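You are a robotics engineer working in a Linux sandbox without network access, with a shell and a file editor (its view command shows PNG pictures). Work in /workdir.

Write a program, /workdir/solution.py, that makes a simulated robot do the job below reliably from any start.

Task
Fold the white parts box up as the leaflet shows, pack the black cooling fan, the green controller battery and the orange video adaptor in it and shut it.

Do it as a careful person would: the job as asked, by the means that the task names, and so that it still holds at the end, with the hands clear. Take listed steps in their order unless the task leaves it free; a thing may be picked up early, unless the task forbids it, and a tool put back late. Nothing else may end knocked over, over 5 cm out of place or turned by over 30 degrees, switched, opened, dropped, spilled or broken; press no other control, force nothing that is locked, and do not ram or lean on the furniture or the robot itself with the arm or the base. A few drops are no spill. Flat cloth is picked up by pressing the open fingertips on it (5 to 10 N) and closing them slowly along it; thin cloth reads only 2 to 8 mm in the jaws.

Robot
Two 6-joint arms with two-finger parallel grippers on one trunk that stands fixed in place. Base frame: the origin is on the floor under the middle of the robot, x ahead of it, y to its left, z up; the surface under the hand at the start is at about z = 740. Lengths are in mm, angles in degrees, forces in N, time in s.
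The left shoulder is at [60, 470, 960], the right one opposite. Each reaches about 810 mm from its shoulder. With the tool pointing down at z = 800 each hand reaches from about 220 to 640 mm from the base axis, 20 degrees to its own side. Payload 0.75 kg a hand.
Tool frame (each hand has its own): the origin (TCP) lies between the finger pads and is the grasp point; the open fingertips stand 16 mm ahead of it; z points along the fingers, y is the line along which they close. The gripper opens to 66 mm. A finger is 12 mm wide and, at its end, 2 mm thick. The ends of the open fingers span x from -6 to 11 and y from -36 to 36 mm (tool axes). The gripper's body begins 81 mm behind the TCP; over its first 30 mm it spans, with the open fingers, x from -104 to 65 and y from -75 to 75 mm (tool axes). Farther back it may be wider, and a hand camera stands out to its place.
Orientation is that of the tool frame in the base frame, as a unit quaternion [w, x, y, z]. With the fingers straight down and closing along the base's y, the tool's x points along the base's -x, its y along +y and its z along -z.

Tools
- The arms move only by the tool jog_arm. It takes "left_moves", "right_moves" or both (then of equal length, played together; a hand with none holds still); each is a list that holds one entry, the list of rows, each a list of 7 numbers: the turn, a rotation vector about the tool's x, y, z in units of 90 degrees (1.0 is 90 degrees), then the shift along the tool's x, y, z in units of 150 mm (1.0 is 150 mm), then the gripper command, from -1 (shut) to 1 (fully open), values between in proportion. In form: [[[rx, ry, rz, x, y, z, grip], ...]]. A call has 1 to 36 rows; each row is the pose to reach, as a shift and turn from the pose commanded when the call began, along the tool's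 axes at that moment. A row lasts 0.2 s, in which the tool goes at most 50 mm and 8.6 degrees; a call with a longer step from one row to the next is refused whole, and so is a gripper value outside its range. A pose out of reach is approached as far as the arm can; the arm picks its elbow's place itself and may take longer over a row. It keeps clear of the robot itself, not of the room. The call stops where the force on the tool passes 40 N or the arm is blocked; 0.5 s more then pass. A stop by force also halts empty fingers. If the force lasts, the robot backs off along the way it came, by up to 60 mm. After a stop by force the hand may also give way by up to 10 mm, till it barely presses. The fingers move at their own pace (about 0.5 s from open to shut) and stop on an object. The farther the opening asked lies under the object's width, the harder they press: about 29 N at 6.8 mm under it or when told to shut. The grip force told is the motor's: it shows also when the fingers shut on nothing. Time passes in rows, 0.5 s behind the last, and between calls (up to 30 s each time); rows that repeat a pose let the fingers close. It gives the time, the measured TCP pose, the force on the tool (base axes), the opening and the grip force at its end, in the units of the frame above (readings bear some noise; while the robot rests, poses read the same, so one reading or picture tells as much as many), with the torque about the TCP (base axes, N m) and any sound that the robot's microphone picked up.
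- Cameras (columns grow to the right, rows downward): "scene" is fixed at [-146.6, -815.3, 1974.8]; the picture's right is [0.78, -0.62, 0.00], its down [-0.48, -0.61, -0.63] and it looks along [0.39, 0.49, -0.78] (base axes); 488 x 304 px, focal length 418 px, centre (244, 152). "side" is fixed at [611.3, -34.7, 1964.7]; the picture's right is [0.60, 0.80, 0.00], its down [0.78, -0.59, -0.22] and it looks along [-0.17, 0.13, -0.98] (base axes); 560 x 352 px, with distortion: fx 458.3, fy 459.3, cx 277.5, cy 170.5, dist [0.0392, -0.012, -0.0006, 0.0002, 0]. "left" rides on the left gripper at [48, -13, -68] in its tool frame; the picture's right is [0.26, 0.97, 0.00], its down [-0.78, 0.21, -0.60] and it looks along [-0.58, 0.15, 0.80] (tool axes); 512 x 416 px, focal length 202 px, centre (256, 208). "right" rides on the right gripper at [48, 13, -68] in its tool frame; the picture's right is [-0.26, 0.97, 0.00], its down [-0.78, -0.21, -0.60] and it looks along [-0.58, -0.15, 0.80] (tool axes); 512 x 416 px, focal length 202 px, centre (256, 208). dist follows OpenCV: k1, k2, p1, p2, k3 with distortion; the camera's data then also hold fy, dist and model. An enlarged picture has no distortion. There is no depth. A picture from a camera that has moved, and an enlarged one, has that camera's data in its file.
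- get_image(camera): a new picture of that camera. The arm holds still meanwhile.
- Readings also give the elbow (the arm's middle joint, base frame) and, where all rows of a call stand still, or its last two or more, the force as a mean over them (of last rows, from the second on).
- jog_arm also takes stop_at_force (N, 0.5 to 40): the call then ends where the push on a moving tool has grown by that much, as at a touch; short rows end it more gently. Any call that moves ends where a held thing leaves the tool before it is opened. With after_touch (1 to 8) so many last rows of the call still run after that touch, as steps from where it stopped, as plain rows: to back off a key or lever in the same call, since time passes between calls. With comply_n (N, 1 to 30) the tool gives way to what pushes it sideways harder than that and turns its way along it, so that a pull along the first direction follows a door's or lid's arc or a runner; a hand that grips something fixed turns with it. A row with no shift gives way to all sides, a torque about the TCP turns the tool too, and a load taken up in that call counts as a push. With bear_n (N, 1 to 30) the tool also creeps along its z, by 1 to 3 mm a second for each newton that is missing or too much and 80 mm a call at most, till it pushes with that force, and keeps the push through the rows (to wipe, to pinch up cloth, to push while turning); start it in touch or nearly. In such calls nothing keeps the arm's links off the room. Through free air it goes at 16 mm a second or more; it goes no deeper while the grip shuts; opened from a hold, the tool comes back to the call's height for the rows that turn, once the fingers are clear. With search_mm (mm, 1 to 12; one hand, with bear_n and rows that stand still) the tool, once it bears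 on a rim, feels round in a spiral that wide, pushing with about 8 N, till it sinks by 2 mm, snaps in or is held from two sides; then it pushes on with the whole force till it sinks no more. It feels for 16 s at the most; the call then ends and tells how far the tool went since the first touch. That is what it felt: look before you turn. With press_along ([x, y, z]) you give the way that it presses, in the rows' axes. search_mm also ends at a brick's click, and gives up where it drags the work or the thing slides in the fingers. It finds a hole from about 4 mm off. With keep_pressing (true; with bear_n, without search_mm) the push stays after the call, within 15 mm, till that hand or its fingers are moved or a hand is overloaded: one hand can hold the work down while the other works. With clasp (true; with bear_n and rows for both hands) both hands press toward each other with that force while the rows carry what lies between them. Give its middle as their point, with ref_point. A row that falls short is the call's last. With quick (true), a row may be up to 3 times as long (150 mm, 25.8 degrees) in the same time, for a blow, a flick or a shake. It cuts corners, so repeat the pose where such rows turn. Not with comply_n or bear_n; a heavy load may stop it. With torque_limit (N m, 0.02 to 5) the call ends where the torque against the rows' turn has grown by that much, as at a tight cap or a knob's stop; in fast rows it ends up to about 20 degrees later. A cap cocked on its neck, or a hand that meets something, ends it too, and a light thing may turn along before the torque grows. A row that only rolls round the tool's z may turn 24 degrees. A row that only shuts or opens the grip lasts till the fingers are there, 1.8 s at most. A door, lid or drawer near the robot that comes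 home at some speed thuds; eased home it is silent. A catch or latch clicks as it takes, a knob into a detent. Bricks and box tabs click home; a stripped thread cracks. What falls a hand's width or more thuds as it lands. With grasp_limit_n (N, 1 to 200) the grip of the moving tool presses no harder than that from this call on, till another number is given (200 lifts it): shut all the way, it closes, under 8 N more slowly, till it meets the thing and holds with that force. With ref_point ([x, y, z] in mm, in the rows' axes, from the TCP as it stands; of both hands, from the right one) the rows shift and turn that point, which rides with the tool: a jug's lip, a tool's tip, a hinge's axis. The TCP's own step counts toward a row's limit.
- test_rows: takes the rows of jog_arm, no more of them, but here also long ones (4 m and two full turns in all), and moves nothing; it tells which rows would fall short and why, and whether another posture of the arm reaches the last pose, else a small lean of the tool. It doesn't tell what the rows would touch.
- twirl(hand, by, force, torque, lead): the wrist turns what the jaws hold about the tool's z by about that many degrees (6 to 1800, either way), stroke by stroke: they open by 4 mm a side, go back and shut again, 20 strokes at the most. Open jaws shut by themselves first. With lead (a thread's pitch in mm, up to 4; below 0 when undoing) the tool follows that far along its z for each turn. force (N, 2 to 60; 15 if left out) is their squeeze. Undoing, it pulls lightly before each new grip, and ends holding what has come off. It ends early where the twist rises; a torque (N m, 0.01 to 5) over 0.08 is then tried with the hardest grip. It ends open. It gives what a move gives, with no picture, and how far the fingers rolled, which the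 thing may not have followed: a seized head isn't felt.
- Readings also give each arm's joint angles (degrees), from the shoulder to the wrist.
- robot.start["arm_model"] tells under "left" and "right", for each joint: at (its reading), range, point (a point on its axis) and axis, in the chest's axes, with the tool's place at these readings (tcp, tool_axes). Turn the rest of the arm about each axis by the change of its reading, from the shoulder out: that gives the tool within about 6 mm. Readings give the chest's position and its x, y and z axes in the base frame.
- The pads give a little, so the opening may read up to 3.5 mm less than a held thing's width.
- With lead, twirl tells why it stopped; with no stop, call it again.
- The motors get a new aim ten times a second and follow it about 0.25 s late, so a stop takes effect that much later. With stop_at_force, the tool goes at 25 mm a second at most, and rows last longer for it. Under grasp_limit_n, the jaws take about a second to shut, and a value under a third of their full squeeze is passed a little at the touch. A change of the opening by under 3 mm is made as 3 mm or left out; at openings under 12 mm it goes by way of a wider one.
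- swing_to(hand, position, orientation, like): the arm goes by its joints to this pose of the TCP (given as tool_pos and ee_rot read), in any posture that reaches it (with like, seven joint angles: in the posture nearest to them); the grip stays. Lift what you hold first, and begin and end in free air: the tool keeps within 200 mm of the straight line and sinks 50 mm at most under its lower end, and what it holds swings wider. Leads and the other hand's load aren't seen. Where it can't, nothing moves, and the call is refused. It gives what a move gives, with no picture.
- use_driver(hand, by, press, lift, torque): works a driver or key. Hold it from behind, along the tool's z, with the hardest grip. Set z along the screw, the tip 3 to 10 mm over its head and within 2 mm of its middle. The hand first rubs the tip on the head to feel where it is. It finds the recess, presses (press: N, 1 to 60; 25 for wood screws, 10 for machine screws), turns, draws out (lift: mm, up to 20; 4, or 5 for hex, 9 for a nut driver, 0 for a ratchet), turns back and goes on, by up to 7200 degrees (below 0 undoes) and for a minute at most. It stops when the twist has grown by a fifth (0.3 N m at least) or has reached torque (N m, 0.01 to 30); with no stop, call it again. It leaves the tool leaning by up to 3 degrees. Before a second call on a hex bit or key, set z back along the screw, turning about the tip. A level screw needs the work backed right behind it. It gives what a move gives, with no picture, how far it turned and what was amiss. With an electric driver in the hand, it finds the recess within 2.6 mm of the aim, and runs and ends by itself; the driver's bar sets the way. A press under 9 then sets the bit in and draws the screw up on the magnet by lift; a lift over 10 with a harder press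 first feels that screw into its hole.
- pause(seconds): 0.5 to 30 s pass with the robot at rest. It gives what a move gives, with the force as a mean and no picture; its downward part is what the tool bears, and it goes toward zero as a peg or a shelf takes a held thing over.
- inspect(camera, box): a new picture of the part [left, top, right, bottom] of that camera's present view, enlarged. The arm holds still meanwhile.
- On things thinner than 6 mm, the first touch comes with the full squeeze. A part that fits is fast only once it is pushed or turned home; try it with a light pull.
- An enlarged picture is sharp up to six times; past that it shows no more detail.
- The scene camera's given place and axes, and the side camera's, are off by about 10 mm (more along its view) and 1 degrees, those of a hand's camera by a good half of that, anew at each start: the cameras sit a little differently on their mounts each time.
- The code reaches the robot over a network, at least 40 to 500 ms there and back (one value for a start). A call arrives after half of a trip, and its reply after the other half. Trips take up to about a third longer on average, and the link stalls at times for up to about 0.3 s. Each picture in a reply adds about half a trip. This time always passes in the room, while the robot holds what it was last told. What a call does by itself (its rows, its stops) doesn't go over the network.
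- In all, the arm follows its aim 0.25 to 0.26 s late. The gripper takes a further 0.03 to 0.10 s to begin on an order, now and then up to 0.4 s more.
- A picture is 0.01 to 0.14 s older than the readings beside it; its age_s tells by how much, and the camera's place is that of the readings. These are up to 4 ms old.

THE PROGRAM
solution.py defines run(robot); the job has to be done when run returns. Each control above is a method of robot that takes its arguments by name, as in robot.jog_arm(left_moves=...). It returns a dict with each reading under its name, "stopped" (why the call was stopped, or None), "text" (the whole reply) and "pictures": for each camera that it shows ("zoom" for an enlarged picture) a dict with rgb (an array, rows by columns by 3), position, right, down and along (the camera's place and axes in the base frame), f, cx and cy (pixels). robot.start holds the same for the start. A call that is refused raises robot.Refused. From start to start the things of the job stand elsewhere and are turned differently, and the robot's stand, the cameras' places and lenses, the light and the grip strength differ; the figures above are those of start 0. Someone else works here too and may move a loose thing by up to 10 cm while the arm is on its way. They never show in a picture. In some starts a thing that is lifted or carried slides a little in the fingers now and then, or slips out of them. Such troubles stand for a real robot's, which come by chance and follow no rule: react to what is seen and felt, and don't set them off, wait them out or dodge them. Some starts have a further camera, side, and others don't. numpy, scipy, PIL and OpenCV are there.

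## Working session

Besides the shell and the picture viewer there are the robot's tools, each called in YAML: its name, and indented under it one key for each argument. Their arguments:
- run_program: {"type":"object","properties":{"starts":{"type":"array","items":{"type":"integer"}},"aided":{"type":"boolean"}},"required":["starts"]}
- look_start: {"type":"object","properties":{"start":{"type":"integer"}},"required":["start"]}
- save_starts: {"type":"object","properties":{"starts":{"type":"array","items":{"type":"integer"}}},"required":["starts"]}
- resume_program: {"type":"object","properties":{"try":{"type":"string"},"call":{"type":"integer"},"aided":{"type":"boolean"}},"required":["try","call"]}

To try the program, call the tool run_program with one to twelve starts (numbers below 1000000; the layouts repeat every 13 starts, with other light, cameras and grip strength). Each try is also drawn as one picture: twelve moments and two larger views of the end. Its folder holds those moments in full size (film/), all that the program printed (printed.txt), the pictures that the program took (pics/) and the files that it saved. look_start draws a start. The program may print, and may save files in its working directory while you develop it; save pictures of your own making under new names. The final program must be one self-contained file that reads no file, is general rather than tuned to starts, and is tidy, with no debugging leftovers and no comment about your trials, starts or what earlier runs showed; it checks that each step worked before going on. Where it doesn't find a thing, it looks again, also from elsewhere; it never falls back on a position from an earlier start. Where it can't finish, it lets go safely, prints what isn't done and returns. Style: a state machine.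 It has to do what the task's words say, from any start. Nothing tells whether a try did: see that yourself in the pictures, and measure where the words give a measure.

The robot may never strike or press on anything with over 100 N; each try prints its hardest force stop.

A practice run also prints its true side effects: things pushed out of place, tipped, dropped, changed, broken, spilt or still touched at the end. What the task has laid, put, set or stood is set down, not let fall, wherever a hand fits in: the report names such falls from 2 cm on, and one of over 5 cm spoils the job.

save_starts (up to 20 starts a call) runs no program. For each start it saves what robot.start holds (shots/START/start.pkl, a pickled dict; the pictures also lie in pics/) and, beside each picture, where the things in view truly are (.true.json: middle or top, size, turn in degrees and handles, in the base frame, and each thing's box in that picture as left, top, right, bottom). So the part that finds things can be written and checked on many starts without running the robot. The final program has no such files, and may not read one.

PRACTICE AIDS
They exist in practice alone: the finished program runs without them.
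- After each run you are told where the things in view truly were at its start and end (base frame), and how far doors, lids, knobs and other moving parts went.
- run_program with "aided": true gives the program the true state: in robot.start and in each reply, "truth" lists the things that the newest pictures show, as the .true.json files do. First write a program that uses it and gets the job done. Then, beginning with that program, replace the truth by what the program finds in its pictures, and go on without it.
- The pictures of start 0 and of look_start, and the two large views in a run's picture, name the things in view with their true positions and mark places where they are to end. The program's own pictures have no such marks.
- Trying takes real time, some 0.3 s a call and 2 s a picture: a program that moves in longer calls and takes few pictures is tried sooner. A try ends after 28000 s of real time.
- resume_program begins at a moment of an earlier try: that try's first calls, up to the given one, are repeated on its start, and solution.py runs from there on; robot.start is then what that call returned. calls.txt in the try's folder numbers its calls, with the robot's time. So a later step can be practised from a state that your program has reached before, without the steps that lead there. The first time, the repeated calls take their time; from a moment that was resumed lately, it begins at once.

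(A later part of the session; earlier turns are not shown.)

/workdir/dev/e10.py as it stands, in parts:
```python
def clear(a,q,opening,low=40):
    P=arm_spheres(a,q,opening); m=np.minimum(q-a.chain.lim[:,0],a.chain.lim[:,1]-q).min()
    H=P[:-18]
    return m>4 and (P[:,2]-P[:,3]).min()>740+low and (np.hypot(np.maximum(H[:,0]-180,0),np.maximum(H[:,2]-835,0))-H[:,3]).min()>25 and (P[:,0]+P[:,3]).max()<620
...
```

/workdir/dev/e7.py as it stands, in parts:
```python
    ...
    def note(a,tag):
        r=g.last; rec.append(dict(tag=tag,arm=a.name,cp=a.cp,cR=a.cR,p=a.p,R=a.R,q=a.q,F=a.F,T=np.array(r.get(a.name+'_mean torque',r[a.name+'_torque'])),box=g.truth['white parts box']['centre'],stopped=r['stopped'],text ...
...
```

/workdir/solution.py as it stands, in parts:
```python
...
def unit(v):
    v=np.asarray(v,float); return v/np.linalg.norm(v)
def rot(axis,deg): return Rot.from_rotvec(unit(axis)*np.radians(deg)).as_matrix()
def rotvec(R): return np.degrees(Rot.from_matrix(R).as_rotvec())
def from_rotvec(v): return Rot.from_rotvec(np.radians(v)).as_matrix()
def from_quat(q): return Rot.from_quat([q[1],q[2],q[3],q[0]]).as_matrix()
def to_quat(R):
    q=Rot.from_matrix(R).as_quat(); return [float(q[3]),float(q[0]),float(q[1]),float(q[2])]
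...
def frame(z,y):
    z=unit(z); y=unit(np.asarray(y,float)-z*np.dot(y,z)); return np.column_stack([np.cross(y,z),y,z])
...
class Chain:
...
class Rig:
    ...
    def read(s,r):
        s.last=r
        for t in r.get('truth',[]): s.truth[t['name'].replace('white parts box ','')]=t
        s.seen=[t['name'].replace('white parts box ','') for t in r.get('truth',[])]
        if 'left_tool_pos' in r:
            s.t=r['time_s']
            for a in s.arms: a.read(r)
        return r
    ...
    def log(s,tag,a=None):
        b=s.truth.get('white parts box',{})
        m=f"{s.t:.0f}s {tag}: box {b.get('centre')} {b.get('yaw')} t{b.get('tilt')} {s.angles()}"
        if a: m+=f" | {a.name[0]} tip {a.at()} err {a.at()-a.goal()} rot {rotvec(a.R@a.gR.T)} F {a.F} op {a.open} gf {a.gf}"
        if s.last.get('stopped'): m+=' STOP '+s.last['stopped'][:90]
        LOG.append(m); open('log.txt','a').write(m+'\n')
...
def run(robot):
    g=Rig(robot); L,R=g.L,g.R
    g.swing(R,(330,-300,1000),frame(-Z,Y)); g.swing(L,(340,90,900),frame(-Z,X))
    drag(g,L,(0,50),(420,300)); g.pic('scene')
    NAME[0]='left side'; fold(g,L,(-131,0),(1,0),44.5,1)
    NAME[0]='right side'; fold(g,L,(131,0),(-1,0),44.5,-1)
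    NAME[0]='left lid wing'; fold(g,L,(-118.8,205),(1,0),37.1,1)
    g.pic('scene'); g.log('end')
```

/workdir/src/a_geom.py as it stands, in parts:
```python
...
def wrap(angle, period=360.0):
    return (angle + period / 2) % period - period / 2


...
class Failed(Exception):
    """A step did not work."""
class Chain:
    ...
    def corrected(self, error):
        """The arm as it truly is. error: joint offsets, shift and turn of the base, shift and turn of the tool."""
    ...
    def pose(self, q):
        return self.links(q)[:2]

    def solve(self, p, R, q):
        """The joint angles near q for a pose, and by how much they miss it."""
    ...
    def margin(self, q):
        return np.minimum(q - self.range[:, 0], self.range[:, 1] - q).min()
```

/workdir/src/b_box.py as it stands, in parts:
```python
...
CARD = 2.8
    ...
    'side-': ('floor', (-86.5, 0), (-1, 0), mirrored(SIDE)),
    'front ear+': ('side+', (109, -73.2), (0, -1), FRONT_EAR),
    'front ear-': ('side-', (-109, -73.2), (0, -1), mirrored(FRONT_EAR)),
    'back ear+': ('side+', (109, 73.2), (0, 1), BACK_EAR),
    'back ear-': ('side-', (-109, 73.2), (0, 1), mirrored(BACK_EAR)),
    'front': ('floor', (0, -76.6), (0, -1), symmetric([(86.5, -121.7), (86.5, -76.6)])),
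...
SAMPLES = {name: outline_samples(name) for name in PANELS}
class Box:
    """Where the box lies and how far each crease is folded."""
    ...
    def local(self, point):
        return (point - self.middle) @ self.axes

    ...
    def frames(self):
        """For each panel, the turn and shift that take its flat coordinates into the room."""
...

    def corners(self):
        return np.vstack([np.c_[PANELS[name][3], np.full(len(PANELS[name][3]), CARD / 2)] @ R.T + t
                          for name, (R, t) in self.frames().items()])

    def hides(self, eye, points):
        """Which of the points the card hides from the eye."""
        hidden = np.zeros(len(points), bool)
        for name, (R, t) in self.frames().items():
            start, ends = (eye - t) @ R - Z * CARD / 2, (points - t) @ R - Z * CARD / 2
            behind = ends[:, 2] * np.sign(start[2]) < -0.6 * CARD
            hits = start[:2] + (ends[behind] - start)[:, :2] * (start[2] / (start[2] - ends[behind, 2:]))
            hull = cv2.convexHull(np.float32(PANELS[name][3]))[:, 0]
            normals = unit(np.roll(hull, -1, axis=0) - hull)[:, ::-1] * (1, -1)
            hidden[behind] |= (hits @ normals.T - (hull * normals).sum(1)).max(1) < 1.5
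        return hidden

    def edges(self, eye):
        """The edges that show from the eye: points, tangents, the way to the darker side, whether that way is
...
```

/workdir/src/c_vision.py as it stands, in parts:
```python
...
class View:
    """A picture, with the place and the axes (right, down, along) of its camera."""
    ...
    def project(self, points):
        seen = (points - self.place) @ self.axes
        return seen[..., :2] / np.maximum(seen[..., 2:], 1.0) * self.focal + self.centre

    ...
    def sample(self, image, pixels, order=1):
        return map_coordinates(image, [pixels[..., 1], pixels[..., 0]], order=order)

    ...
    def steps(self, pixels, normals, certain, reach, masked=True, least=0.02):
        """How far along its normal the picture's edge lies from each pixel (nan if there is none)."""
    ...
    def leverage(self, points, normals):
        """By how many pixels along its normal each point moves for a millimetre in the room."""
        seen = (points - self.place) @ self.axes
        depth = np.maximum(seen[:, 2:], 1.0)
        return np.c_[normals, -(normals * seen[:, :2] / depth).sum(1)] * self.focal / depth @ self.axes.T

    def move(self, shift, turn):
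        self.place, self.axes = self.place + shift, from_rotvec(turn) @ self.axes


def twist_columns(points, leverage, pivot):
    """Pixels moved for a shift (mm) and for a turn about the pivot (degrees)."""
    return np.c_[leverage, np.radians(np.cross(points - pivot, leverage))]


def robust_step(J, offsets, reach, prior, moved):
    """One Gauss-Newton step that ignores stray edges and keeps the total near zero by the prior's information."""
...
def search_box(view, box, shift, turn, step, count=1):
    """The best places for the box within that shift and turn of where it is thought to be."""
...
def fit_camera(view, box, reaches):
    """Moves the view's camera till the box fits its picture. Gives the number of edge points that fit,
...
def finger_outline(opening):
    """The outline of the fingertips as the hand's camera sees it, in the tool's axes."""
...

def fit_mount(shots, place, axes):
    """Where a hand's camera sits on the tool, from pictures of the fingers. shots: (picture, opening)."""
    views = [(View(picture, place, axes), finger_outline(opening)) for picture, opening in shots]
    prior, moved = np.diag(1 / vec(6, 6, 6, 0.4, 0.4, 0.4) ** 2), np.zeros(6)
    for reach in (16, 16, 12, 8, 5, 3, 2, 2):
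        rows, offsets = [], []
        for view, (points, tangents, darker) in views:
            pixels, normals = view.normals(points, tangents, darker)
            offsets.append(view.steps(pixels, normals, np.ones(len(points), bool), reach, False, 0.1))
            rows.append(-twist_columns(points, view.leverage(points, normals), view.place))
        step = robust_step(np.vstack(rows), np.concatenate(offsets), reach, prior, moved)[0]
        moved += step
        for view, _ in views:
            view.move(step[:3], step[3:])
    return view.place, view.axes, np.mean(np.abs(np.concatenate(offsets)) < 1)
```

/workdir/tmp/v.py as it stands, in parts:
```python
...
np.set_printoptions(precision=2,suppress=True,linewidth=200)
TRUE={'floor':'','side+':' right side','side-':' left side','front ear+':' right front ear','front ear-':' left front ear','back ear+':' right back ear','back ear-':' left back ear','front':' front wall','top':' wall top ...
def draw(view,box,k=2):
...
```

```bash
cd /workdir; python3 - <<'EOF'
import re
p='src/c_vision.py'; s=open(p).read()
a=s.index('def fit_mount')
s=s[:a]+'''def fit_mount(shots, place, axes):
    """Where a hand's camera sits on the tool, from pictures of the fingers, and the share of their outline that
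    fits. shots: (picture, opening)."""
    prior, fits = np.diag(1 / vec(9, 6, 9, 0.4, 0.4, 0.4) ** 2), []
    for depth in (0, -12, 12):
        views = [(View(picture, place + depth * axes[:, 2], axes), finger_outline(w)) for picture, w in shots]
        moved = np.r_[depth * axes[:, 2], 0, 0, 0]
        for reach in (16, 16, 12, 8, 5, 3, 2, 2):
            rows, offsets = [], []
            for view, (points, tangents, darker) in views:
                pixels, normals = view.normals(points, tangents, darker)
                offsets.append(view.steps(pixels, normals, np.ones(len(points), bool), reach, False, 0.1))
                rows.append(-twist_columns(points, view.leverage(points, normals), view.place))
            step = robust_step(np.vstack(rows), np.concatenate(offsets), reach, prior, moved)[0]
            moved += step
            for view, _ in views:
                view.move(step[:3], step[3:])
        fits.append((view.place, view.axes, np.mean(np.abs(np.concatenate(offsets)) < 0.8)))
    return max(fits, key=lambda fit: fit[2])

'''
open(p,'w').write(s)
EOF
cat > src/d_arm.py <<'EOF'

# ---------------------------------------------------------------- the arms

TIP = vec(2, 0, 16)                                 # between the fingertips, in the tool's axes
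OPEN = 66.0
STIFFNESS = vec(65, 265, 255, 85, 150, 30)          # of each joint, N m per radian
SAG = vec(0, 0.137, 0.11, 0.6, 0.3, 0)              # degrees per N m of the arm's weight
FRICTION = vec(0.09, 0.29, 0.24, 0.18, 0.22, 0.2)   # degrees, without load
STAND_FRONT, STAND_TOP = 185.0, 835.0


def hand_spheres(side, opening):
    """The hand as spheres (x, y, z, radius) in the tool's axes: the fingers first."""
    spheres = [(x, k * (opening / 2 + y), z, r) for k in (-1, 1)
               for x, y, z, r in ((2, 1, 12, 4), (2, 4, 2, 6), (1, 8, -12, 9), (0, 14, -30, 13), (-3, 21, -55, 19))]
    spheres += [(x, y, -103, 22) for x in (-12, 8) for y in (-55, -28, 0, 28, 55)]
    spheres += [(-50, 0, -120, 20), (-80, 0, -108, 28), (53, -13 * side, -75, 16), (35, -8 * side, -98, 10),
                (0, 0, -140, 30), (0, 0, -175, 30)]
    return np.array(spheres, float)


def gap(a, b):
    return (np.linalg.norm(a[:, None, :3] - b[:, :3], axis=2) - a[:, None, 3] - b[:, 3]).min()


class Arm:
    """One arm: what it reads, where it truly is, and what it has been told."""

    def __init__(self, name, start):
        self.name, self.side = name, 1 if name == 'left' else -1
        self.chain = self.true = Chain(start['arm_model'][name], np.array(start['chest position']))
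        self.read(start)
        view = View(start['pictures'][name])
        self.mount = (view.place - self.reading[0]) @ self.reading[1], self.reading[1].T @ view.axes
        self.sightings, self.error = [], np.zeros(18)
        self.grip, self.heading, self.trim = float(np.clip(self.opening, 0, OPEN)), np.zeros(6), np.zeros(6)
        self.stay()

    def read(self, reply):
        self.reading = np.array(reply[self.name + '_tool_pos']), from_quat(reply[self.name + '_ee_rot'])
        self.q = self.chain.solve(*self.reading, np.array(reply[self.name + '_joint angles'])[Chain.JOINTS])[0]
        self.force = np.array(reply[self.name + '_force'])
        self.opening, self.squeeze = reply[self.name + '_opening'], reply[self.name + '_grasp_force']

    def stay(self):
        """Takes the measured pose as the commanded one."""
        self.command, self.goal_q, self.push = self.reading, self.q.copy(), np.zeros(3)

    def at(self, point=TIP):
        p, R = self.true.pose(self.q)
        return p + R @ point

    @property
    def axes(self):
        return self.true.pose(self.q)[1]

    def goal(self, point=TIP):
        p, R = self.true.pose(self.goal_q)
        return p + R @ point

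    @property
    def goal_axes(self):
        return self.true.pose(self.goal_q)[1]

    def camera(self, q, chain=None):
        p, R = (chain or self.true).pose(q)
        return p + R @ self.mount[0], R @ self.mount[1]

    def spheres(self, q, opening=OPEN):
        p, R, joints, _ = self.true.links(q)
        hand = hand_spheres(self.side, opening)
        links = [(*(joints[a] + (joints[b] - joints[a]) * t), r)
                 for a, b, r in ((1, 2, 38), (2, 4, 33)) for t in np.linspace(0.2, 1, 8)]
        return np.vstack([np.c_[hand[:, :3] @ R.T + p, hand[:, 3]], links])

    def postures(self, tip, R):
        """The joint angles that reach this pose with room to spare, the nearest first."""
        found = []
        toward = tip - self.true.points[1]
        for roll in (-120, 0, 120):
            seed = vec(np.degrees(np.arctan2(toward[1], toward[0])), 10, 80, 0, 60, roll)
            q, miss = self.true.solve(tip - R @ TIP, R, seed)
            q[[3, 5]] = wrap(q[[3, 5]])
            if q[4] < 0:
                q[3:] = wrap(q[3] + 180), -q[4], wrap(q[5] + 180)
            if miss < 0.1 and self.true.margin(q) > 2.5 and all(np.abs(q - other).max() > 1 for other in found):
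                found.append(q)
        return sorted(found, key=lambda q: np.abs(q - self.goal_q).sum())

    def aim(self, q, push):
        """The joint command that brings the soft arm to q and makes it push with that force."""
        self.heading = np.clip(self.heading + (q - self.goal_q) / 0.08, -1, 1)
        self.goal_q, self.push = q, push
        p, R, joints, axes = self.true.links(q)

        def levers(point):
            return np.cross(axes, point - joints) / 1000

        weight = 9.81 * (0.69 * levers(joints[2])[:, 2] * (np.arange(6) < 2)
                         + 0.58 * levers(joints[4])[:, 2] * (np.arange(6) < 4) + 0.8 * levers(p - 110 * R[:, 2])[:, 2])
        give = np.degrees(levers(p + R @ TIP) / STIFFNESS[:, None])
        load = SAG * weight + give @ push
        rub = (FRICTION + 0.5 * np.abs(load)) * self.heading
        if np.any(push):
            wrench = np.c_[give, np.degrees(axes / STIFFNESS[:, None]) * 0.1]
            felt = np.linalg.solve(wrench.T @ wrench + 1e-5 * np.eye(6), wrench.T @ rub)[:3]
            rub -= give @ unit(push) * (felt @ unit(push)) * min(1.0, np.linalg.norm(push) / 25) ** 4
        return q + load + rub + self.trim


class Path:
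    """Rows of a fifth of a second for one arm, from its present goal on."""

    def __init__(self, arm):
        self.arm, self.rows = arm, []
        self.q, self.grip, self.push = arm.goal_q, arm.grip, arm.push

    def to(self, place=None, axes=None, grip=None, push=None, point=TIP, speed=120, turn=30, rows=1):
        """Takes that point of the tool straight to the place, while the tool turns to the axes."""
        p, R = self.arm.true.pose(self.q)
        start, first_grip, first_push = p + R @ point, self.grip, self.push
        shift = np.zeros(3) if place is None else place - start
        spin = np.zeros(3) if axes is None else rotvec(R.T @ axes)
        self.grip = first_grip if grip is None else float(np.clip(grip, 0, OPEN))
        self.push = first_push if push is None else np.asarray(push, float)
        count = max(rows, int(np.ceil(max(np.linalg.norm(shift) / speed, np.linalg.norm(spin) / turn,
                                          np.linalg.norm(self.push - first_push) / 40) * 5 - 1e-3)))
        for share in np.arange(1, count + 1) / count:
            now = R @ from_rotvec(spin * share)
            self.q, miss = self.arm.true.solve(start + shift * share - now @ point, now, self.q)
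            if miss > 1 or self.arm.true.margin(self.q) < 0.5:
                raise Failed(f'the {self.arm.name} arm cannot reach {np.round(start + shift * share)}')
            self.rows.append((self.q, first_grip + (self.grip - first_grip) * share,
                              first_push + (self.push - first_push) * share))
        return self

    def by(self, shift, **options):
        p, R = self.arm.true.pose(self.q)
        return self.to(p + R @ TIP + shift, **options)

    def wait(self, seconds):
        return self.to(rows=int(round(seconds * 5)))


class Rig:
    """Both arms and the cameras."""

    def __init__(self, robot):
        self.robot, self.box = robot, None
        self.left, self.right = self.arms = Arm('left', robot.start), Arm('right', robot.start)

    def other(self, arm):
        return self.right if arm is self.left else self.left

    def call(self, tool, **arguments):
        try:
            reply = getattr(self.robot, tool)(**arguments)
        except self.robot.Refused as refusal:
            raise Failed(f'{tool} was refused: {refusal}')
        if 'left_tool_pos' in reply:
            for arm in self.arms:
                arm.read(reply)
        return reply

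    def play(self, *paths, **options):
        """Plays the paths together; the shorter one waits at its end."""
        count = max(len(path.rows) for path in paths)
        for first in range(0, count, 36):
            moves = {}
            for path in paths:
                arm, rows = path.arm, []
                p0, R0 = arm.command
                for index in range(first, min(first + 36, count)):
                    q, arm.grip, push = path.rows[min(index, len(path.rows) - 1)]
                    p, R = arm.chain.pose(arm.aim(q, push))
                    spin = rotvec(arm.command[1].T @ R)
                    R = arm.command[1] @ from_rotvec(spin * min(1, 8.5 / (np.linalg.norm(spin) + 1e-9)))
                    arm.command = p, R
                    rows.append([*(rotvec(R0.T @ R) / 90).tolist(), *((p - p0) @ R0 / 150).tolist(), arm.grip / 33 - 1])
                moves[arm.name + '_moves'] = [rows]
            stopped = self.call('jog_arm', **moves, **options)['stopped']
            if stopped:
                for path in paths:
                    path.arm.stay()
                raise Failed(stopped)

    def go(self, arm, place=None, axes=None, **options):
        self.play(Path(arm).to(place, axes, **options))

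    def settle(self, arm):
        """Takes out what is left between the goal and the reading."""
        for _ in range(2):
            if np.linalg.norm(arm.goal() - arm.at()) < 0.7 and np.abs(arm.goal_q - arm.q).max() < 0.2:
                break
            arm.trim = np.clip(arm.trim + arm.goal_q - arm.q, -0.8, 0.8)
            self.go(arm)

    def pause(self, seconds):
        self.call('pause', seconds=seconds)

    def picture(self, camera):
        return self.call('get_image', camera=camera)['pictures'][camera]

    def view(self, arm):
        picture = self.picture(arm.name)
        return View(picture, *arm.camera(arm.q))

    def clearance(self, arm, q, things=None):
        """How far the arm keeps from the table's things, the stand, the leaflet and the other arm."""
        spheres, other = arm.spheres(q, arm.grip), self.other(arm)
        hand = spheres[:-16]
        x, z, r = hand[:, 0], hand[:, 2], hand[:, 3]
        gaps = [(z - r).min() - TABLE - 18,
                (np.hypot(np.maximum(x - STAND_FRONT, 0), np.maximum(z - STAND_TOP, 0)) - r).min(),
                (self.far_limit + 0.35 * (z - TABLE) - x - r).min(),
                gap(spheres, other.spheres(other.goal_q, other.grip)) - 15]
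        return min(gaps + ([] if things is None else [gap(hand, things)]))

    far_limit = 620.0

    def swing(self, arm, q):
        arm.trim = np.zeros(6)
        command = arm.aim(q, np.zeros(3))
        p, R = arm.chain.pose(command)
        stopped = self.call('swing_to', hand=arm.name, position=p.tolist(), orientation=to_quat(R),
                            like=np.insert(command, 2, 0).tolist())['stopped']
        arm.command = p, R
        if stopped:
            arm.stay()
            raise Failed(stopped)

    def travel(self, arm, q):
        """Goes through free air to these joint angles, by way of higher poses where the direct way is not clear."""
        things = None if self.box is None else self.box.spheres()
        need = min(15, self.clearance(arm, arm.goal_q, things) - 2, self.clearance(arm, q, things) - 2)

        def raised(start, lift):
            p, R = arm.true.pose(start)
            toward = unit((arm.true.points[1] - p) * (1, 1, 0)) if p[0] > 400 else np.zeros(3)
            return arm.true.solve(p + lift * (Z + toward / 3), R, start)[0]

        for up, down in ((0, 0), (70, 0), (0, 70), (70, 70), (150, 70), (70, 150), (150, 150), (230, 230)):
            route = [arm.goal_q] + [raised(arm.goal_q, up)] * bool(up) + [raised(q, down)] * bool(down) + [q]
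            if all(arm.true.margin(b) > 1 and self.clearance(arm, a + (b - a) * share, things) >= need
                   for a, b in zip(route, route[1:]) for share in np.linspace(0, 1, 2 + int(np.abs(b - a).max() / 5))):
                for stop in route[1:]:
                    self.swing(arm, stop)
                return
        raise Failed(f'the {arm.name} arm has no clear way')

    def reach(self, arm, tip, axes):
        postures = arm.postures(tip, axes)
        if not postures:
            raise Failed(f'the {arm.name} arm cannot reach {np.round(tip)}')
        self.travel(arm, postures[0])

    def park(self, arm):
        self.reach(arm, vec(290, 500 * arm.side, TABLE + 270), frame(-Z, Y))

EOF
cat > src/e_calib.py <<'EOF'

# ---------------------------------------------------------------- calibration on the flat blank

ERROR_SPREAD = np.r_[np.full(6, 4.0), np.full(3, 6.0), np.full(3, 0.7), np.full(3, 1.5), np.full(3, 0.4)]
VIEWS_PER_ARM = 10


def find_blank(rig):
    """The flat blank as the scene camera shows it, and that camera's picture."""
    picture = rig.picture('scene')
    view = View(picture)
    box = search_box(view, search_box(view, Box(440, 120, 0), 360, 180, 15)[0], 15, 6, 4)[0]
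    count, share, _ = fit_camera(view, box, (3, 2, 2))
    if count < 250 or share < 0.75:
        raise Failed('the flat box does not show in the scene camera')
    return box, picture


def calibrate_mount(rig, arm):
    shots = []
    for grip in (OPEN / 2, OPEN):
        rig.play(Path(arm).to(grip=grip).wait(0.6))
        shots.append((rig.picture(arm.name), arm.opening))
    place, axes, share = fit_mount(shots, *arm.mount)
    if share < 0.7:
        raise Failed(f'the {arm.name} camera does not show its fingers clearly')
    arm.mount = place, axes


def survey_postures(rig, arm, usable, random):
    """Postures, as unlike each other as may be, from which the hand's camera sees much of the blank."""
    view, box, found = copy.copy(usable), rig.box, []
    points = box.edges(box.at(0, 0, 1000))[0]
    for _ in range(4000):
        axes = frame(vec(*random.uniform(-0.9, 0.9, 2), -1), rot(Z, random.uniform(0, 360)) @ X)
        along = axes @ arm.mount[1][:, 2]
        if along[2] > -0.6:
            continue
        view.axes = axes @ arm.mount[1]
        view.place = box.at(*random.uniform(-170, 170, 2) + (0, 65)) + along / along[2] * random.uniform(170, 320)
        seen = np.mean(view.sample(view.usable, view.project(points), 0))
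        tool = view.place - axes @ arm.mount[0]
        if seen < 0.55 or np.linalg.norm(tool - 175 * axes[:, 2] - arm.true.points[1]) > 600:
            continue
        for q in arm.postures(tool + axes @ TIP, axes)[:1]:
            if q[4] > 12 and abs(q[3]) < 100 and arm.true.margin(q) > 6 and rig.clearance(arm, q) > 45:
                found.append((seen - along[2], q))
        if len(found) >= 70:
            break
    chosen = [max(found, key=lambda entry: entry[0])[1]] if found else []
    while len(chosen) < min(len(found), VIEWS_PER_ARM + 4):
        chosen.append(max((q for _, q in found), key=lambda q: min(
            np.linalg.norm((q - other) * (1, 1.5, 1, 0.7, 1, 0.3)) for other in chosen)))
    return chosen


def sight_blank(view, box, roughly):
    """The camera's pose in the blank's axes and its weight in the fit, or None if the blank is not recognised."""
    fits = []
    for guess in search_box(view, box, *((110, 14, 10, 4) if roughly else (30, 4, 6, 2))):
        trial = copy.copy(view)
        trial.place, trial.axes = box.at(*guess.local(view.place)), box.axes @ guess.axes.T @ view.axes
        fits.append((*fit_camera(trial, box, (12, 12, 9, 7, 5, 3, 2, 2)), trial))
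    count, share, information, view = max(fits, key=lambda fit: fit[0])
    if count < 120 or share < 0.75:
        return None
    turn = np.kron(np.eye(2), box.axes)
    spread = np.linalg.inv(turn.T @ information @ turn + 1e-6 * np.eye(6)) + np.diag(vec(.3, .3, .3, .08, .08, .08) ** 2)
    return box.local(view.place), box.axes.T @ view.axes, np.linalg.cholesky(np.linalg.inv(spread)).T


def fit_arms(rig, rough):
    """Finds both arms' errors and the blank's place from all sightings; gives each sighting's misfit."""
    def misfits(x):
        box, rows = Box(*x[:3]), []
        for arm, error in zip(rig.arms, x[3:].reshape(2, -1)):
            chain = arm.chain.corrected(error)
            for q, place, axes, weight in arm.sightings:
                here, axes_here = arm.camera(q, chain)
                rows.append(weight @ np.r_[box.local(here) - place, rotvec(box.axes.T @ axes_here @ axes.T)])
        return np.array(rows)

    expected = np.r_[rough.middle[:2], rough.yaw, np.zeros(36)]
    spread = np.r_[30, 30, 2, ERROR_SPREAD, ERROR_SPREAD]

    def residuals(x):
        rows = misfits(x)
        return np.r_[(rows / (1 + (rows ** 2).mean(1, keepdims=True) / 9) ** 0.25).ravel(), (x - expected) / spread]

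    start = np.r_[rig.box.middle[:2], rig.box.yaw, rig.left.error, rig.right.error]
    x = least_squares(residuals, start, x_scale=spread, method='lm', max_nfev=240, ftol=1e-3).x
    rig.box = Box(*x[:3])
    for arm, error in zip(rig.arms, x[3:].reshape(2, -1)):
        arm.error, arm.true = error, arm.chain.corrected(error)
    return np.sqrt((misfits(x) ** 2).mean(1))


def calibrate(rig):
    """Learns where the hands truly are, by looking at the flat blank from many sides."""
    for arm in reversed(rig.arms):
        rig.park(arm)
    rough, scene = find_blank(rig)
    rig.box, random = rough, np.random.default_rng(0)
    for arm in reversed(rig.arms):
        arm.sightings = []
        for index, q in enumerate(survey_postures(rig, arm, rig.view(arm), random)):
            rig.travel(arm, q)
            if index == 0:
                calibrate_mount(rig, arm)
            sighting = sight_blank(rig.view(arm), rig.box, len(arm.sightings) < 4)
            if sighting:
                arm.sightings.append((arm.q, *sighting))
                if len(arm.sightings) in (1, 2, 4, 6):
                    fit_arms(rig, rough)
            if len(arm.sightings) == VIEWS_PER_ARM:
                break
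        if len(arm.sightings) < 6:
            raise Failed(f'the {arm.name} camera has too few views of the box')
        if arm is rig.right:
            rig.park(arm)
    misfit = fit_arms(rig, rough)
    rig.note('misfit', misfit, rig.left.error, rig.right.error)
    if np.median(misfit) > 2.5:
        raise Failed('the views of the box do not agree')

EOF
python3 - <<'EOF'
p='/workdir/src/b_box.py'; s=open(p).read()
a=s.index('    def corners(self):'); b=s.index('    def hides')
s=s[:a]+'''    def spheres(self):
        """The box's outlines as spheres, to keep clear of."""
        points = np.vstack([SAMPLES[name][0][::4] @ R.T + t for name, (R, t) in self.frames().items()])
        return np.c_[points, np.full(len(points), 6.0)]

'''+s[b:]
open(p,'w').write(s)
EOF
cat > src/x_dev.py <<'EOF'

import pickle, time, os
np.set_printoptions(precision=1, suppress=True, linewidth=250)
TRUE={'side+':'right side','side-':'left side','front ear+':'right front ear','front ear-':'left front ear','back ear+':'right back ear','back ear-':'left back ear','front':'front wall','top':'wall top','inner':'inner wall','back':'back wall','lid':'lid','wing+':'right lid wing','wing-':'left lid wing','flap':'lid flap'}
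_call=Rig.call
def _dev_call(rig, tool, **k):
    r=_call(rig, tool, **k)
    if not hasattr(rig,'truth'): rig.truth={}; rig.fresh=set(); rig.calls=0
    rig.calls+=1; rig.t=r.get('time_s',getattr(rig,'t',0)); rig.fresh=set()
    for t in r.get('truth',[]):
        n=t['name'].replace('white parts box ',''); rig.truth[n]=t; rig.fresh.add(n)
    for l in r['text'].split('\n'):
        if 'sound' in l or 'heard' in l or 'click' in l or 'thud' in l or 'short' in l or 'stopped in' in l: _write('   !! '+l[:200])
    return r
Rig.call=_dev_call
def _write(m): open('log.txt','a').write(m+'\n')
def _note(rig,*a): _write(f"{getattr(rig,'t',0):.0f}s "+' '.join(f'{x:.1f}' if isinstance(x,float) else str(x) for x in a))
Rig.note=_note
def _log(rig,tag,arm=None):
    b=rig.truth.get('white parts box',{}); ang={k:round(rig.truth[v]['now']) for k,v in TRUE.items() if v in rig.fresh and abs(rig.truth[v]['now'])>1.5}
    last=getattr(rig,'shown',{}); ch={k:v for k,v in ang.items() if abs(last.get(k,0)-v)>1}; rig.shown={**last,**ch}
    m=f"#{rig.calls} {tag}: {[int(v) for v in b.get('centre',[0,0,0])]} {b.get('yaw',0):.0f}"+(f" t{b['tilt']}" if b.get('tilt') else '')+' '+' '.join(f'{k}={v}' for k,v in ch.items())
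    if arm: m+=f" | {arm.name[0]} e{arm.at()-arm.goal()} F{np.round(arm.force).astype(int)} w{arm.opening} g{arm.squeeze}"
    rig.note(m)
Rig.log=_log
def save_state(rig,name):
    rig.robot,robot=None,rig.robot; pickle.dump(rig.__dict__|dict(left=rig.left.__dict__,right=rig.right.__dict__,arms=None,box=rig.box.__dict__) if False else _plain(rig),open(name+'.pkl','wb')); rig.robot=robot; rig.note('saved',name,'after call',rig.calls)
def _plain(o):
    if isinstance(o,(Rig,Arm,Chain,Box)) or type(o).__name__ in ('Item',): return ('obj',type(o).__name__,{k:_plain(v) for k,v in o.__dict__.items() if k not in('arms','scene')})
    return o
def _rich(o):
    if isinstance(o,tuple) and len(o)==3 and isinstance(o[0],str) and o[0]=='obj':
        n=object.__new__(globals()[o[1]]); n.__dict__.update({k:_rich(v) for k,v in o[2].items()}); return n
    return o
def load_state(robot,path):
    rig=_rich(pickle.load(open(path,'rb'))); rig.robot=robot; rig.arms=rig.left,rig.right; return rig
EOF
cat > dev/f1.py <<'EOF'
def run(robot):
    rig=Rig(robot); t=time.process_time(); calibrate(rig); rig.note('cpu',time.process_time()-t,'box',rig.box.middle,rig.box.yaw); rig.log('truth')
    save_state(rig,'cal')
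    L=rig.left; box=rig.box
    for uv,tilt in(((0,0),0),((40,0),-30),((-40,30),30),((0,160),0)):
      for s in (1,):
        U=box.axes[:,0]*np.sign(box.axes[0,0]); R=rot(np.cross(Z,U),tilt)@frame(-Z,U); P=box.at(*uv,CARD)
        if not L.postures(P,R): continue
        rig.reach(L,P+Z*45,R); rig.go(L,grip=0); rig.go(L,P+Z*8); rig.settle(L); e=L.at()-L.goal()
        rig.play(Path(L).to(P,speed=20).to(push=-12*Z).wait(.4)); rig.log(f'touch {tilt} {e} h {L.at()[2]-TABLE-CARD:.1f}',L)
        rig.play(Path(L).to(push=0*Z).by(Z*45))
EOF
cat > dev/mk.sh <<'EOF'
#!/bin/bash
cd /workdir; cat src/[a-x]_*.py "$@" > solution.py; python3 -m py_compile solution.py
EOF
dev/mk.sh dev/f1.py; wc -l solution.py
```

```text
840 solution.py
```

run_program:
  starts: [0,2,3,12]
  aided: true

```text
start 0: the program crashed; ended at 57 s after 41 calls; force stops 0; side effects: none; picture: runs/025_start0/film.png
truly, at the start (base frame, mm): white parts box middle [420.0, 224.0, 741.0], turned 10.0 degrees; black cooling fan middle [400.0, -43.0, 748.0], turned 25.0 degrees; white parts box inside top [420.0, 226.0, 743.0], turned 10.0 degrees; green controller battery middle [548.0, 32.0, 748.0], turned -80.0 degrees; orange video adaptor middle [495.0, -71.0, 748.0], turned 175.0 degrees; white parts box left side middle [312.0, 206.0, 741.0], turned to 0.0 degrees (shut 90.0, open 0.0); white parts box left back ear middle [296.0, 303.0, 741.0], turned to 0.0 degrees (shut 90.0, open 0.0); white parts box back wall middle [403.0, 322.0, 741.0], turned to -0.0 degrees (shut 90.0, open 0.0); white parts box left front ear middle [330.0, 106.0, 741.0], turned to -0.0 degrees (shut 90.0, open 0.0); white parts box front wall middle [437.0, 126.0, 741.0], turned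 to -0.0 degrees (shut 90.0, open 0.0); white parts box wall top middle [441.0, 101.0, 741.0], turned to -0.0 degrees (shut 90.0, open 0.0); white parts box inner wall middle [445.0, 76.0, 741.0], turned to 0.0 degrees (shut 90.0, open 0.0); white parts box right side middle [528.0, 242.0, 741.0], turned to 0.0 degrees (shut 90.0, open 0.0); white parts box left lid wing middle [289.0, 401.0, 741.0], turned to 0.0 degrees (shut 90.0, open 0.0); white parts box lid middle [387.0, 415.0, 741.0], turned to 0.0 degrees (shut 90.0, open 0.0); white parts box right back ear middle [511.0, 340.0, 741.0], turned to 0.0 degrees (shut 90.0, open 0.0)
truly, at the end (base frame, mm): white parts box middle [420.0, 224.0, 741.0], turned 10.0 degrees; black cooling fan middle [400.0, -43.0, 748.0], turned 25.0 degrees; white parts box inside top [420.0, 226.0, 743.0], turned 10.0 degrees; green controller battery middle [548.0, 32.0, 748.0], turned -80.0 degrees; orange video adaptor middle [495.0, -71.0, 748.0], turned 175.0 degrees; white parts box back wall middle [403.0, 322.0, 741.0], turned to -0.0 degrees (shut 90.0, open 0.0); white parts box right back ear middle [511.0, 340.0, 741.0], turned to 0.0 degrees (shut 90.0, open 0.0); white parts box right side middle [528.0, 242.0, 741.0], turned to 0.0 degrees (shut 90.0, open 0.0); white parts box lid middle [387.0, 415.0, 741.0], turned to 0.0 degrees (shut 90.0, open 0.0); white parts box left back ear middle [296.0, 303.0, 741.0], turned to 0.0 degrees (shut 90.0, open 0.0); white parts box left side middle [312.0, 206.0, 741.0], turned to 0.0 degrees (shut 90.0, open 0.0); white parts box right lid wing middle [485.0, 434.0, 741.0], turned to 0.0 degrees (shut 90.0, open 0.0); white parts box front wall middle [437.0, 126.0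, 741.0], turned to -0.0 degrees (shut 90.0, open 0.0); white parts box left lid wing middle [289.0, 401.0, 741.0], turned to 0.0 degrees (shut 90.0, open 0.0); white parts box right front ear middle [544.0, 142.0, 741.0], turned to -0.0 degrees (shut 90.0, open 0.0); white parts box wall top middle [441.0, 101.0, 741.0], turned to -0.0 degrees (shut 90.0, open 0.0)
truly, parts that move: white parts box left side turns from 90 (shut) to 0 (open) degrees: 0 at the start, 0 to 0 on the way, 0 at the end; white parts box left back ear turns from 90 (shut) to 0 (open) degrees: 0 at the start, 0 to 0 on the way, 0 at the end; white parts box back wall turns from 90 (shut) to 0 (open) degrees: -0 at the start, -0 to -0 on the way, -0 at the end; white parts box left front ear turns from 90 (shut) to 0 (open) degrees: -0 at the start, -0 to -0 on the way, -0 at the end; white parts box front wall turns from 90 (shut) to 0 (open) degrees: -0 at the start, -0 to -0 on the way, -0 at the end; white parts box wall top turns from 90 (shut) to 0 (open) degrees: -0 at the start, -0 to -0 on the way, -0 at the end; white parts box inner wall turns from 90 (shut) to 0 (open) degrees: 0 at the start, 0 to 0 on the way, 0 at the end; white parts box right side turns from 90 (shut) to 0 (open) degrees: 0 at the start, 0 to 0 on the way, 0 at the end
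solution.py:21: RuntimeWarning: invalid value encountered in divide
  return v / np.linalg.norm(v, axis=-1, keepdims=True)
Traceback (most recent call last):
  File "solution.py", line 566, in call
    reply = getattr(self.robot, tool)(**arguments)
Refused: it found no way there; nothing moved

During handling of the above exception, another exception occurred:

Traceback (most recent call last):
  File "solution.py", line 831, in run
    rig=Rig(robot); t=time.process_time(); calibrate(rig); rig.note('cpu',time.process_time()-t,'box',rig.box.middle,rig.box.yaw); rig.log('truth')
                                           ~~~~~~~~~^^^^^
  File "solution.py", line 775, in calibrate
    rig.travel(arm, q)
    ~~~~~~~~~~^^^^^^^^
  File "solution.py", line 656, in travel
    self.swing(arm, stop)
    ~~~~~~~~~~^^^^^^^^^^^
  File "solution.py", line 634, in swing
    stopped = self.call('swing_to', hand=arm.name, position=p.tolist(), orientation=to_quat(R),
              ~~~~~~~~~^^^^^^^^^^^^^^^^^^^^^^^^^^^^^^^^^^^^^^^^^^^^^^^^^^^^^^^^^^^^^^^^^^^^^^^^
  File "solution.py", line 800, in _dev_call
    r=_call(rig, tool, **k)
  File "solution.py", line 568, in call
    raise Failed(f'{tool} was refused: {refusal}')
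<run_path>.Failed: swing_to was refused: it found no way there; nothing moved

start 2: the program ran to its end; ended at 110 s after 68 calls; force stops 0; side effects: none; picture: runs/025_start2/film.png
truly, at the start (base frame, mm): white parts box middle [539.0, 210.0, 741.0], turned 177.0 degrees; black cooling fan middle [321.0, 30.0, 748.0], turned 1.0 degrees; white parts box inside top [539.0, 208.0, 743.0], turned 177.0 degrees; green controller battery middle [417.0, -127.0, 748.0], turned 180.0 degrees; orange video adaptor middle [530.0, -217.0, 748.0], turned 173.0 degrees; white parts box right back ear middle [425.0, 116.0, 741.0], turned to 0.0 degrees (shut 90.0, open 0.0); white parts box right side middle [430.0, 215.0, 741.0], turned to 0.0 degrees (shut 90.0, open 0.0); white parts box right lid wing middle [431.0, 18.0, 741.0], turned to 0.0 degrees (shut 90.0, open 0.0); white parts box right front ear middle [435.0, 316.0, 741.0], turned to -0.0 degrees (shut 90.0, open 0.0); green test plug middle [415.0, -338.0, 745.0], turned 90.0 degrees; white parts box back wall middle [534.0, 110.0, 741.0], turned to -0.0 degrees (shut 90.0, open 0.0); white parts box lid flap middle [526.0, -73.0, 741.0], turned to 0.0 degrees (shut 90.0, open 0.0); red test plug middle [445.0, -362.0, 745.0], turned 90.0 degrees; white parts box lid middle [530.0, 16.0, 741.0], turned to 0.0 degrees (shut 90.0, open 0.0); yellow test plug middle [475.0, -354.0, 745.0], turned 90.0 degrees; white test plug middle [505.0, -346.0, 745.0], turned 90.0 degrees
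truly, at the end (base frame, mm): white parts box middle [538.0, 210.0, 741.0], turned 177.0 degrees; black cooling fan middle [321.0, 30.0, 748.0], turned 1.0 degrees; white parts box inside top [538.0, 208.0, 743.0], turned 177.0 degrees; green controller battery middle [417.0, -127.0, 748.0], turned 180.0 degrees; orange video adaptor middle [530.0, -217.0, 748.0], turned 173.0 degrees; white parts box right side middle [429.0, 215.0, 742.0], turned to 0.0 degrees (shut 90.0, open 0.0); white parts box back wall middle [534.0, 111.0, 742.0], turned to 0.0 degrees (shut 90.0, open 0.0); white parts box front wall middle [543.0, 309.0, 742.0], turned to 0.0 degrees (shut 90.0, open 0.0); white parts box right back ear middle [425.0, 116.0, 742.0], turned to 0.0 degrees (shut 90.0, open 0.0); white parts box right front ear middle [434.0, 317.0, 742.0], turned to 0.0 degrees (shut 90.0, open 0.0); white parts box wall top middle [544.0, 335.0, 742.0], turned to -0.0 degrees (shut 90.0, open 0.0); white parts box left side middle [647.0, 205.0, 742.0], turned to 0.0 degrees (shut 90.0, open 0.0); white parts box inner wall middle [545.0, 360.0, 742.0], turned to -0.0 degrees (shut 90.0, open 0.0); white parts box left back ear middle [643.0, 106.0, 742.0], turned to 0.0 degrees (shut 90.0, open 0.0); white parts box left front ear middle [652.0, 307.0, 742.0], turned to 0.0 degrees (shut 90.0, open 0.0); white parts box lid middle [529.0, 17.0, 742.0], turned to -0.0 degrees (shut 90.0, open 0.0)
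truly, parts that move: white parts box right back ear turns from 90 (shut) to 0 (open) degrees: 0 at the start, 0 to 0 on the way, 0 at the end; white parts box right side turns from 90 (shut) to 0 (open) degrees: 0 at the start, 0 to 0 on the way, 0 at the end; white parts box right lid wing turns from 90 (shut) to 0 (open) degrees: 0 at the start, 0 to 0 on the way, 0 at the end; white parts box right front ear turns from 90 (shut) to 0 (open) degrees: -0 at the start, -0 to -0 on the way, 0 at the end; white parts box back wall turns from 90 (shut) to 0 (open) degrees: -0 at the start, -0 to -0 on the way, 0 at the end; white parts box lid flap turns from 90 (shut) to 0 (open) degrees: 0 at the start, 0 to 0 on the way, 0 at the end; white parts box lid turns from 90 (shut) to 0 (open) degrees: 0 at the start, -0.1 to 0 on the way, -0 at the end; white parts box front wall turns from 90 (shut) to 0 (open) degrees: -0 at the start, -0 to -0 on the way, 0 at the end
solution.py:21: RuntimeWarning: invalid value encountered in divide
  return v / np.linalg.norm(v, axis=-1, keepdims=True)

start 3: the program crashed; ended at 15 s after 9 calls; force stops 0; side effects: none; picture: runs/025_start3/film.png
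truly, at the start (base frame, mm): white parts box middle [308.0, 171.0, 741.0], turned -13.0 degrees; black cooling fan middle [280.0, -77.0, 748.0], turned -96.0 degrees; white parts box inside top [309.0, 173.0, 743.0], turned -13.0 degrees; green controller battery middle [512.0, -174.0, 748.0], turned -41.0 degrees; orange video adaptor middle [547.0, 8.0, 748.0], turned 144.0 degrees; white parts box right back ear middle [437.0, 243.0, 741.0], turned to 0.0 degrees (shut 90.0, open 0.0); white parts box right lid wing middle [449.0, 340.0, 741.0], turned to 0.0 degrees (shut 90.0, open 0.0); white parts box right side middle [415.0, 146.0, 741.0], turned to 0.0 degrees (shut 90.0, open 0.0); white parts box back wall middle [331.0, 268.0, 741.0], turned to -0.0 degrees (shut 90.0, open 0.0); white parts box lid middle [352.0, 359.0, 741.0], turned to 0.0 degrees (shut 90.0, open 0.0); white parts box lid flap middle [372.0, 447.0, 741.0], turned to 0.0 degrees (shut 90.0, open 0.0); white parts box inner wall middle [274.0, 24.0, 741.0], turned to 0.0 degrees (shut 90.0, open 0.0); white parts box right front ear middle [392.0, 47.0, 741.0], turned to -0.0 degrees (shut 90.0, open 0.0); white parts box wall top middle [280.0, 49.0, 741.0], turned to -0.0 degrees (shut 90.0, open 0.0); white parts box front wall middle [286.0, 74.0, 741.0], turned to -0.0 degrees (shut 90.0, open 0.0); leaflet middle [746.0, 180.0, 873.0], turned -85.0 degrees
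truly, at the end (base frame, mm): white parts box middle [308.0, 171.0, 741.0], turned -13.0 degrees; black cooling fan middle [280.0, -77.0, 748.0], turned -96.0 degrees; white parts box inside top [309.0, 173.0, 743.0], turned -13.0 degrees; green controller battery middle [512.0, -174.0, 748.0], turned -41.0 degrees; orange video adaptor middle [547.0, 8.0, 748.0], turned 144.0 degrees; white parts box left front ear middle [179.0, 97.0, 741.0], turned to -0.0 degrees (shut 90.0, open 0.0); white parts box left side middle [202.0, 196.0, 741.0], turned to 0.0 degrees (shut 90.0, open 0.0); white parts box front wall middle [286.0, 74.0, 741.0], turned to -0.0 degrees (shut 90.0, open 0.0); white parts box wall top middle [280.0, 49.0, 741.0], turned to -0.0 degrees (shut 90.0, open 0.0); white parts box inner wall middle [274.0, 24.0, 741.0], turned to 0.0 degrees (shut 90.0, open 0.0); white parts box left back ear middle [225.0, 292.0, 741.0], turned to 0.0 degrees (shut 90.0, open 0.0); white parts box lid flap middle [372.0, 447.0, 741.0], turned to 0.0 degrees (shut 90.0, open 0.0); white parts box back wall middle [331.0, 268.0, 741.0], turned to -0.0 degrees (shut 90.0, open 0.0); white parts box right front ear middle [392.0, 47.0, 741.0], turned to -0.0 degrees (shut 90.0, open 0.0); white parts box left lid wing middle [256.0, 385.0, 741.0], turned to 0.0 degrees (shut 90.0, open 0.0); white parts box right side middle [415.0, 146.0, 741.0], turned to 0.0 degrees (shut 90.0, open 0.0)
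truly, parts that move: white parts box right back ear turns from 90 (shut) to 0 (open) degrees: 0 at the start, 0 to 0 on the way, 0 at the end; white parts box right lid wing turns from 90 (shut) to 0 (open) degrees: 0 at the start, 0 to 0 on the way, 0 at the end; white parts box right side turns from 90 (shut) to 0 (open) degrees: 0 at the start, 0 to 0 on the way, 0 at the end; white parts box back wall turns from 90 (shut) to 0 (open) degrees: -0 at the start, -0 to -0 on the way, -0 at the end; white parts box lid turns from 90 (shut) to 0 (open) degrees: 0 at the start, 0 to 0 on the way, 0 at the end; white parts box lid flap turns from 90 (shut) to 0 (open) degrees: 0 at the start, 0 to 0 on the way, 0 at the end; white parts box inner wall turns from 90 (shut) to 0 (open) degrees: 0 at the start, 0 to 0 on the way, 0 at the end; white parts box right front ear turns from 90 (shut) to 0 (open) degrees: -0 at the start, -0 to -0 on the way, -0 at the end
solution.py:21: RuntimeWarning: invalid value encountered in divide
  return v / np.linalg.norm(v, axis=-1, keepdims=True)
Traceback (most recent call last):
  File "solution.py", line 831, in run
    rig=Rig(robot); t=time.process_time(); calibrate(rig); rig.note('cpu',time.process_time()-t,'box',rig.box.middle,rig.box.yaw); rig.log('truth')
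                                           ~~~~~~~~~^^^^^
  File "solution.py", line 777, in calibrate
    calibrate_mount(rig, arm)
    ~~~~~~~~~~~~~~~^^^^^^^^^^
  File "solution.py", line 694, in calibrate_mount
    raise Failed(f'the {arm.name} camera does not show its fingers clearly')
<run_path>.Failed: the right camera does not show its fingers clearly

start 12: the program crashed; ended at 78 s after 37 calls; force stops 0; side effects: none; picture: runs/025_start12/film.png
truly, at the start (base frame, mm): white parts box middle [437.0, 334.0, 741.0], turned 157.0 degrees; black cooling fan middle [386.0, -158.0, 748.0], turned 108.0 degrees; white parts box inside top [437.0, 333.0, 743.0], turned 157.0 degrees; green controller battery middle [338.0, -29.0, 748.0], turned -59.0 degrees; orange video adaptor middle [622.0, -200.0, 748.0], turned -114.0 degrees; white parts box right lid wing middle [269.0, 193.0, 741.0], turned to 0.0 degrees (shut 90.0, open 0.0); white parts box lid middle [361.0, 157.0, 741.0], turned to 0.0 degrees (shut 90.0, open 0.0); white parts box lid flap middle [326.0, 75.0, 741.0], turned to 0.0 degrees (shut 90.0, open 0.0); white parts box back wall middle [398.0, 243.0, 741.0], turned to -0.0 degrees (shut 90.0, open 0.0); white parts box right back ear middle [298.0, 287.0, 741.0], turned to 0.0 degrees (shut 90.0, open 0.0); white parts box left lid wing middle [451.0, 115.0, 741.0], turned to 0.0 degrees (shut 90.0, open 0.0); white parts box left back ear middle [499.0, 201.0, 741.0], turned to 0.0 degrees (shut 90.0, open 0.0); white parts box right side middle [337.0, 377.0, 741.0], turned to 0.0 degrees (shut 90.0, open 0.0); white parts box left side middle [538.0, 291.0, 741.0], turned to 0.0 degrees (shut 90.0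, open 0.0); yellow test plug middle [475.0, -304.0, 745.0], turned 90.0 degrees; white parts box front wall middle [477.0, 426.0, 741.0], turned to -0.0 degrees (shut 90.0, open 0.0)
truly, at the end (base frame, mm): white parts box middle [437.0, 334.0, 741.0], turned 157.0 degrees; black cooling fan middle [386.0, -158.0, 748.0], turned 108.0 degrees; white parts box inside top [437.0, 333.0, 743.0], turned 157.0 degrees; green controller battery middle [338.0, -29.0, 748.0], turned -59.0 degrees; orange video adaptor middle [622.0, -200.0, 748.0], turned -114.0 degrees; white parts box right lid wing middle [269.0, 193.0, 741.0], turned to 0.0 degrees (shut 90.0, open 0.0); white parts box right back ear middle [298.0, 287.0, 741.0], turned to 0.0 degrees (shut 90.0, open 0.0); white parts box lid flap middle [326.0, 75.0, 741.0], turned to 0.0 degrees (shut 90.0, open 0.0); white parts box lid middle [361.0, 157.0, 741.0], turned to 0.0 degrees (shut 90.0, open 0.0); white parts box back wall middle [398.0, 243.0, 741.0], turned to -0.0 degrees (shut 90.0, open 0.0); white parts box right side middle [337.0, 377.0, 741.0], turned to 0.0 degrees (shut 90.0, open 0.0); red test plug middle [445.0, -312.0, 745.0], turned 90.0 degrees; green test plug middle [415.0, -288.0, 745.0], turned 90.0 degrees; white parts box left lid wing middle [451.0, 115.0, 741.0], turned to 0.0 degrees (shut 90.0, open 0.0); yellow test plug middle [475.0, -304.0, 745.0], turned 90.0 degrees; white test plug middle [505.0, -296.0, 745.0], turned 90.0 degrees
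truly, parts that move: white parts box right lid wing turns from 90 (shut) to 0 (open) degrees: 0 at the start, 0 to 0 on the way, 0 at the end; white parts box lid turns from 90 (shut) to 0 (open) degrees: 0 at the start, 0 to 0 on the way, 0 at the end; white parts box lid flap turns from 90 (shut) to 0 (open) degrees: 0 at the start, 0 to 0 on the way, 0 at the end; white parts box back wall turns from 90 (shut) to 0 (open) degrees: -0 at the start, -0 to -0 on the way, -0 at the end; white parts box right back ear turns from 90 (shut) to 0 (open) degrees: 0 at the start, 0 to 0 on the way, 0 at the end; white parts box left lid wing turns from 90 (shut) to 0 (open) degrees: 0 at the start, 0 to 0 on the way, 0 at the end; white parts box left back ear turns from 90 (shut) to 0 (open) degrees: 0 at the start, 0 to 0 on the way, 0 at the end; white parts box right side turns from 90 (shut) to 0 (open) degrees: 0 at the start, 0 to 0 on the way, 0 at the end
solution.py:21: RuntimeWarning: invalid value encountered in divide
  return v / np.linalg.norm(v, axis=-1, keepdims=True)
Traceback (most recent call last):
  File "solution.py", line 831, in run
    rig=Rig(robot); t=time.process_time(); calibrate(rig); rig.note('cpu',time.process_time()-t,'box',rig.box.middle,rig.box.yaw); rig.log('truth')
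                                           ~~~~~~~~~^^^^^
  File "solution.py", line 777, in calibrate
    calibrate_mount(rig, arm)
    ~~~~~~~~~~~~~~~^^^^^^^^^^
  File "solution.py", line 694, in calibrate_mount
    raise Failed(f'the {arm.name} camera does not show its fingers clearly')
<run_path>.Failed: the left camera does not show its fingers clearly
```

```bash
cd /workdir; cat > tmp/l.sh <<'EOF'
#!/bin/bash
# l.sh [grep pattern] : logs of the newest run (all its starts)
cd /workdir; n=${N:-$(ls runs | tail -1 | cut -d_ -f1)}; for d in runs/${n}_start${S:-*}; do echo "== $d"; grep -E -- "${1:-.}" $d/log.txt | tail -${T:-200} | sed -e 's/  */ /g; s/\[ /[/g' | cut -c1-${W:-260}; tail -3 $d/printed.txt | cut -c1-300; done
EOF
W=400 tmp/l.sh
```

```text
== runs/025_start0
  File "solution.py", line 568, in call
    raise Failed(f'{tool} was refused: {refusal}')
<run_path>.Failed: swing_to was refused: it found no way there; nothing moved
== runs/025_start12
  File "solution.py", line 694, in calibrate_mount
    raise Failed(f'the {arm.name} camera does not show its fingers clearly')
<run_path>.Failed: the left camera does not show its fingers clearly
== runs/025_start2
91s misfit [0.4 1. 2.2 0.6 0.8 0.6 0.7 0.6 0.4 1. 0.6 0.2 0.6 0.6 0.4 0.5 0.9 0.5 0.5 0.3] [-0.5 -0.8 0.2 1.1 -1.2 1.1 0. 1.2 -0.1 -0.2 0.8 0. 1.4 -0.2 0.8 -0.2 -0. -0. ] [0. -0.1 -0. 0.5 -1.8 0.5 -0.2 -0.1 0.5 0. 0.3 0. 1.2 0.1 1.1 0.4 0.1 0. ]
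91s cpu 20.7 box [542. 211.5 740. ] 177.5
91s #54 truth: [539, 210, 741] 177 
91s saved cal after call 54
100s #60 touch 0 [-0.8 -0.1 -1.3] h -0.9: [539, 210, 741] 177 | l e[-1.2 0.7 -0.9] F[4 -2 12] w0.0 g22.5
108s #67 touch -30 [0.4 -0.2 -0.4] h -0.2: [538, 210, 741] 177 | l e[1.8 -0.5 -0.2] F[-3 0 13] w0.0 g22.9
solution.py:21: RuntimeWarning: invalid value encountered in divide
  return v / np.linalg.norm(v, axis=-1, keepdims=True)
== runs/025_start3
  File "solution.py", line 694, in calibrate_mount
    raise Failed(f'the {arm.name} camera does not show its fingers clearly')
<run_path>.Failed: the right camera does not show its fingers clearly
grep: runs/025_start0/log.txt: No such file or directory
grep: runs/025_start12/log.txt: No such file or directory
grep: runs/025_start3/log.txt: No such file or directory
```

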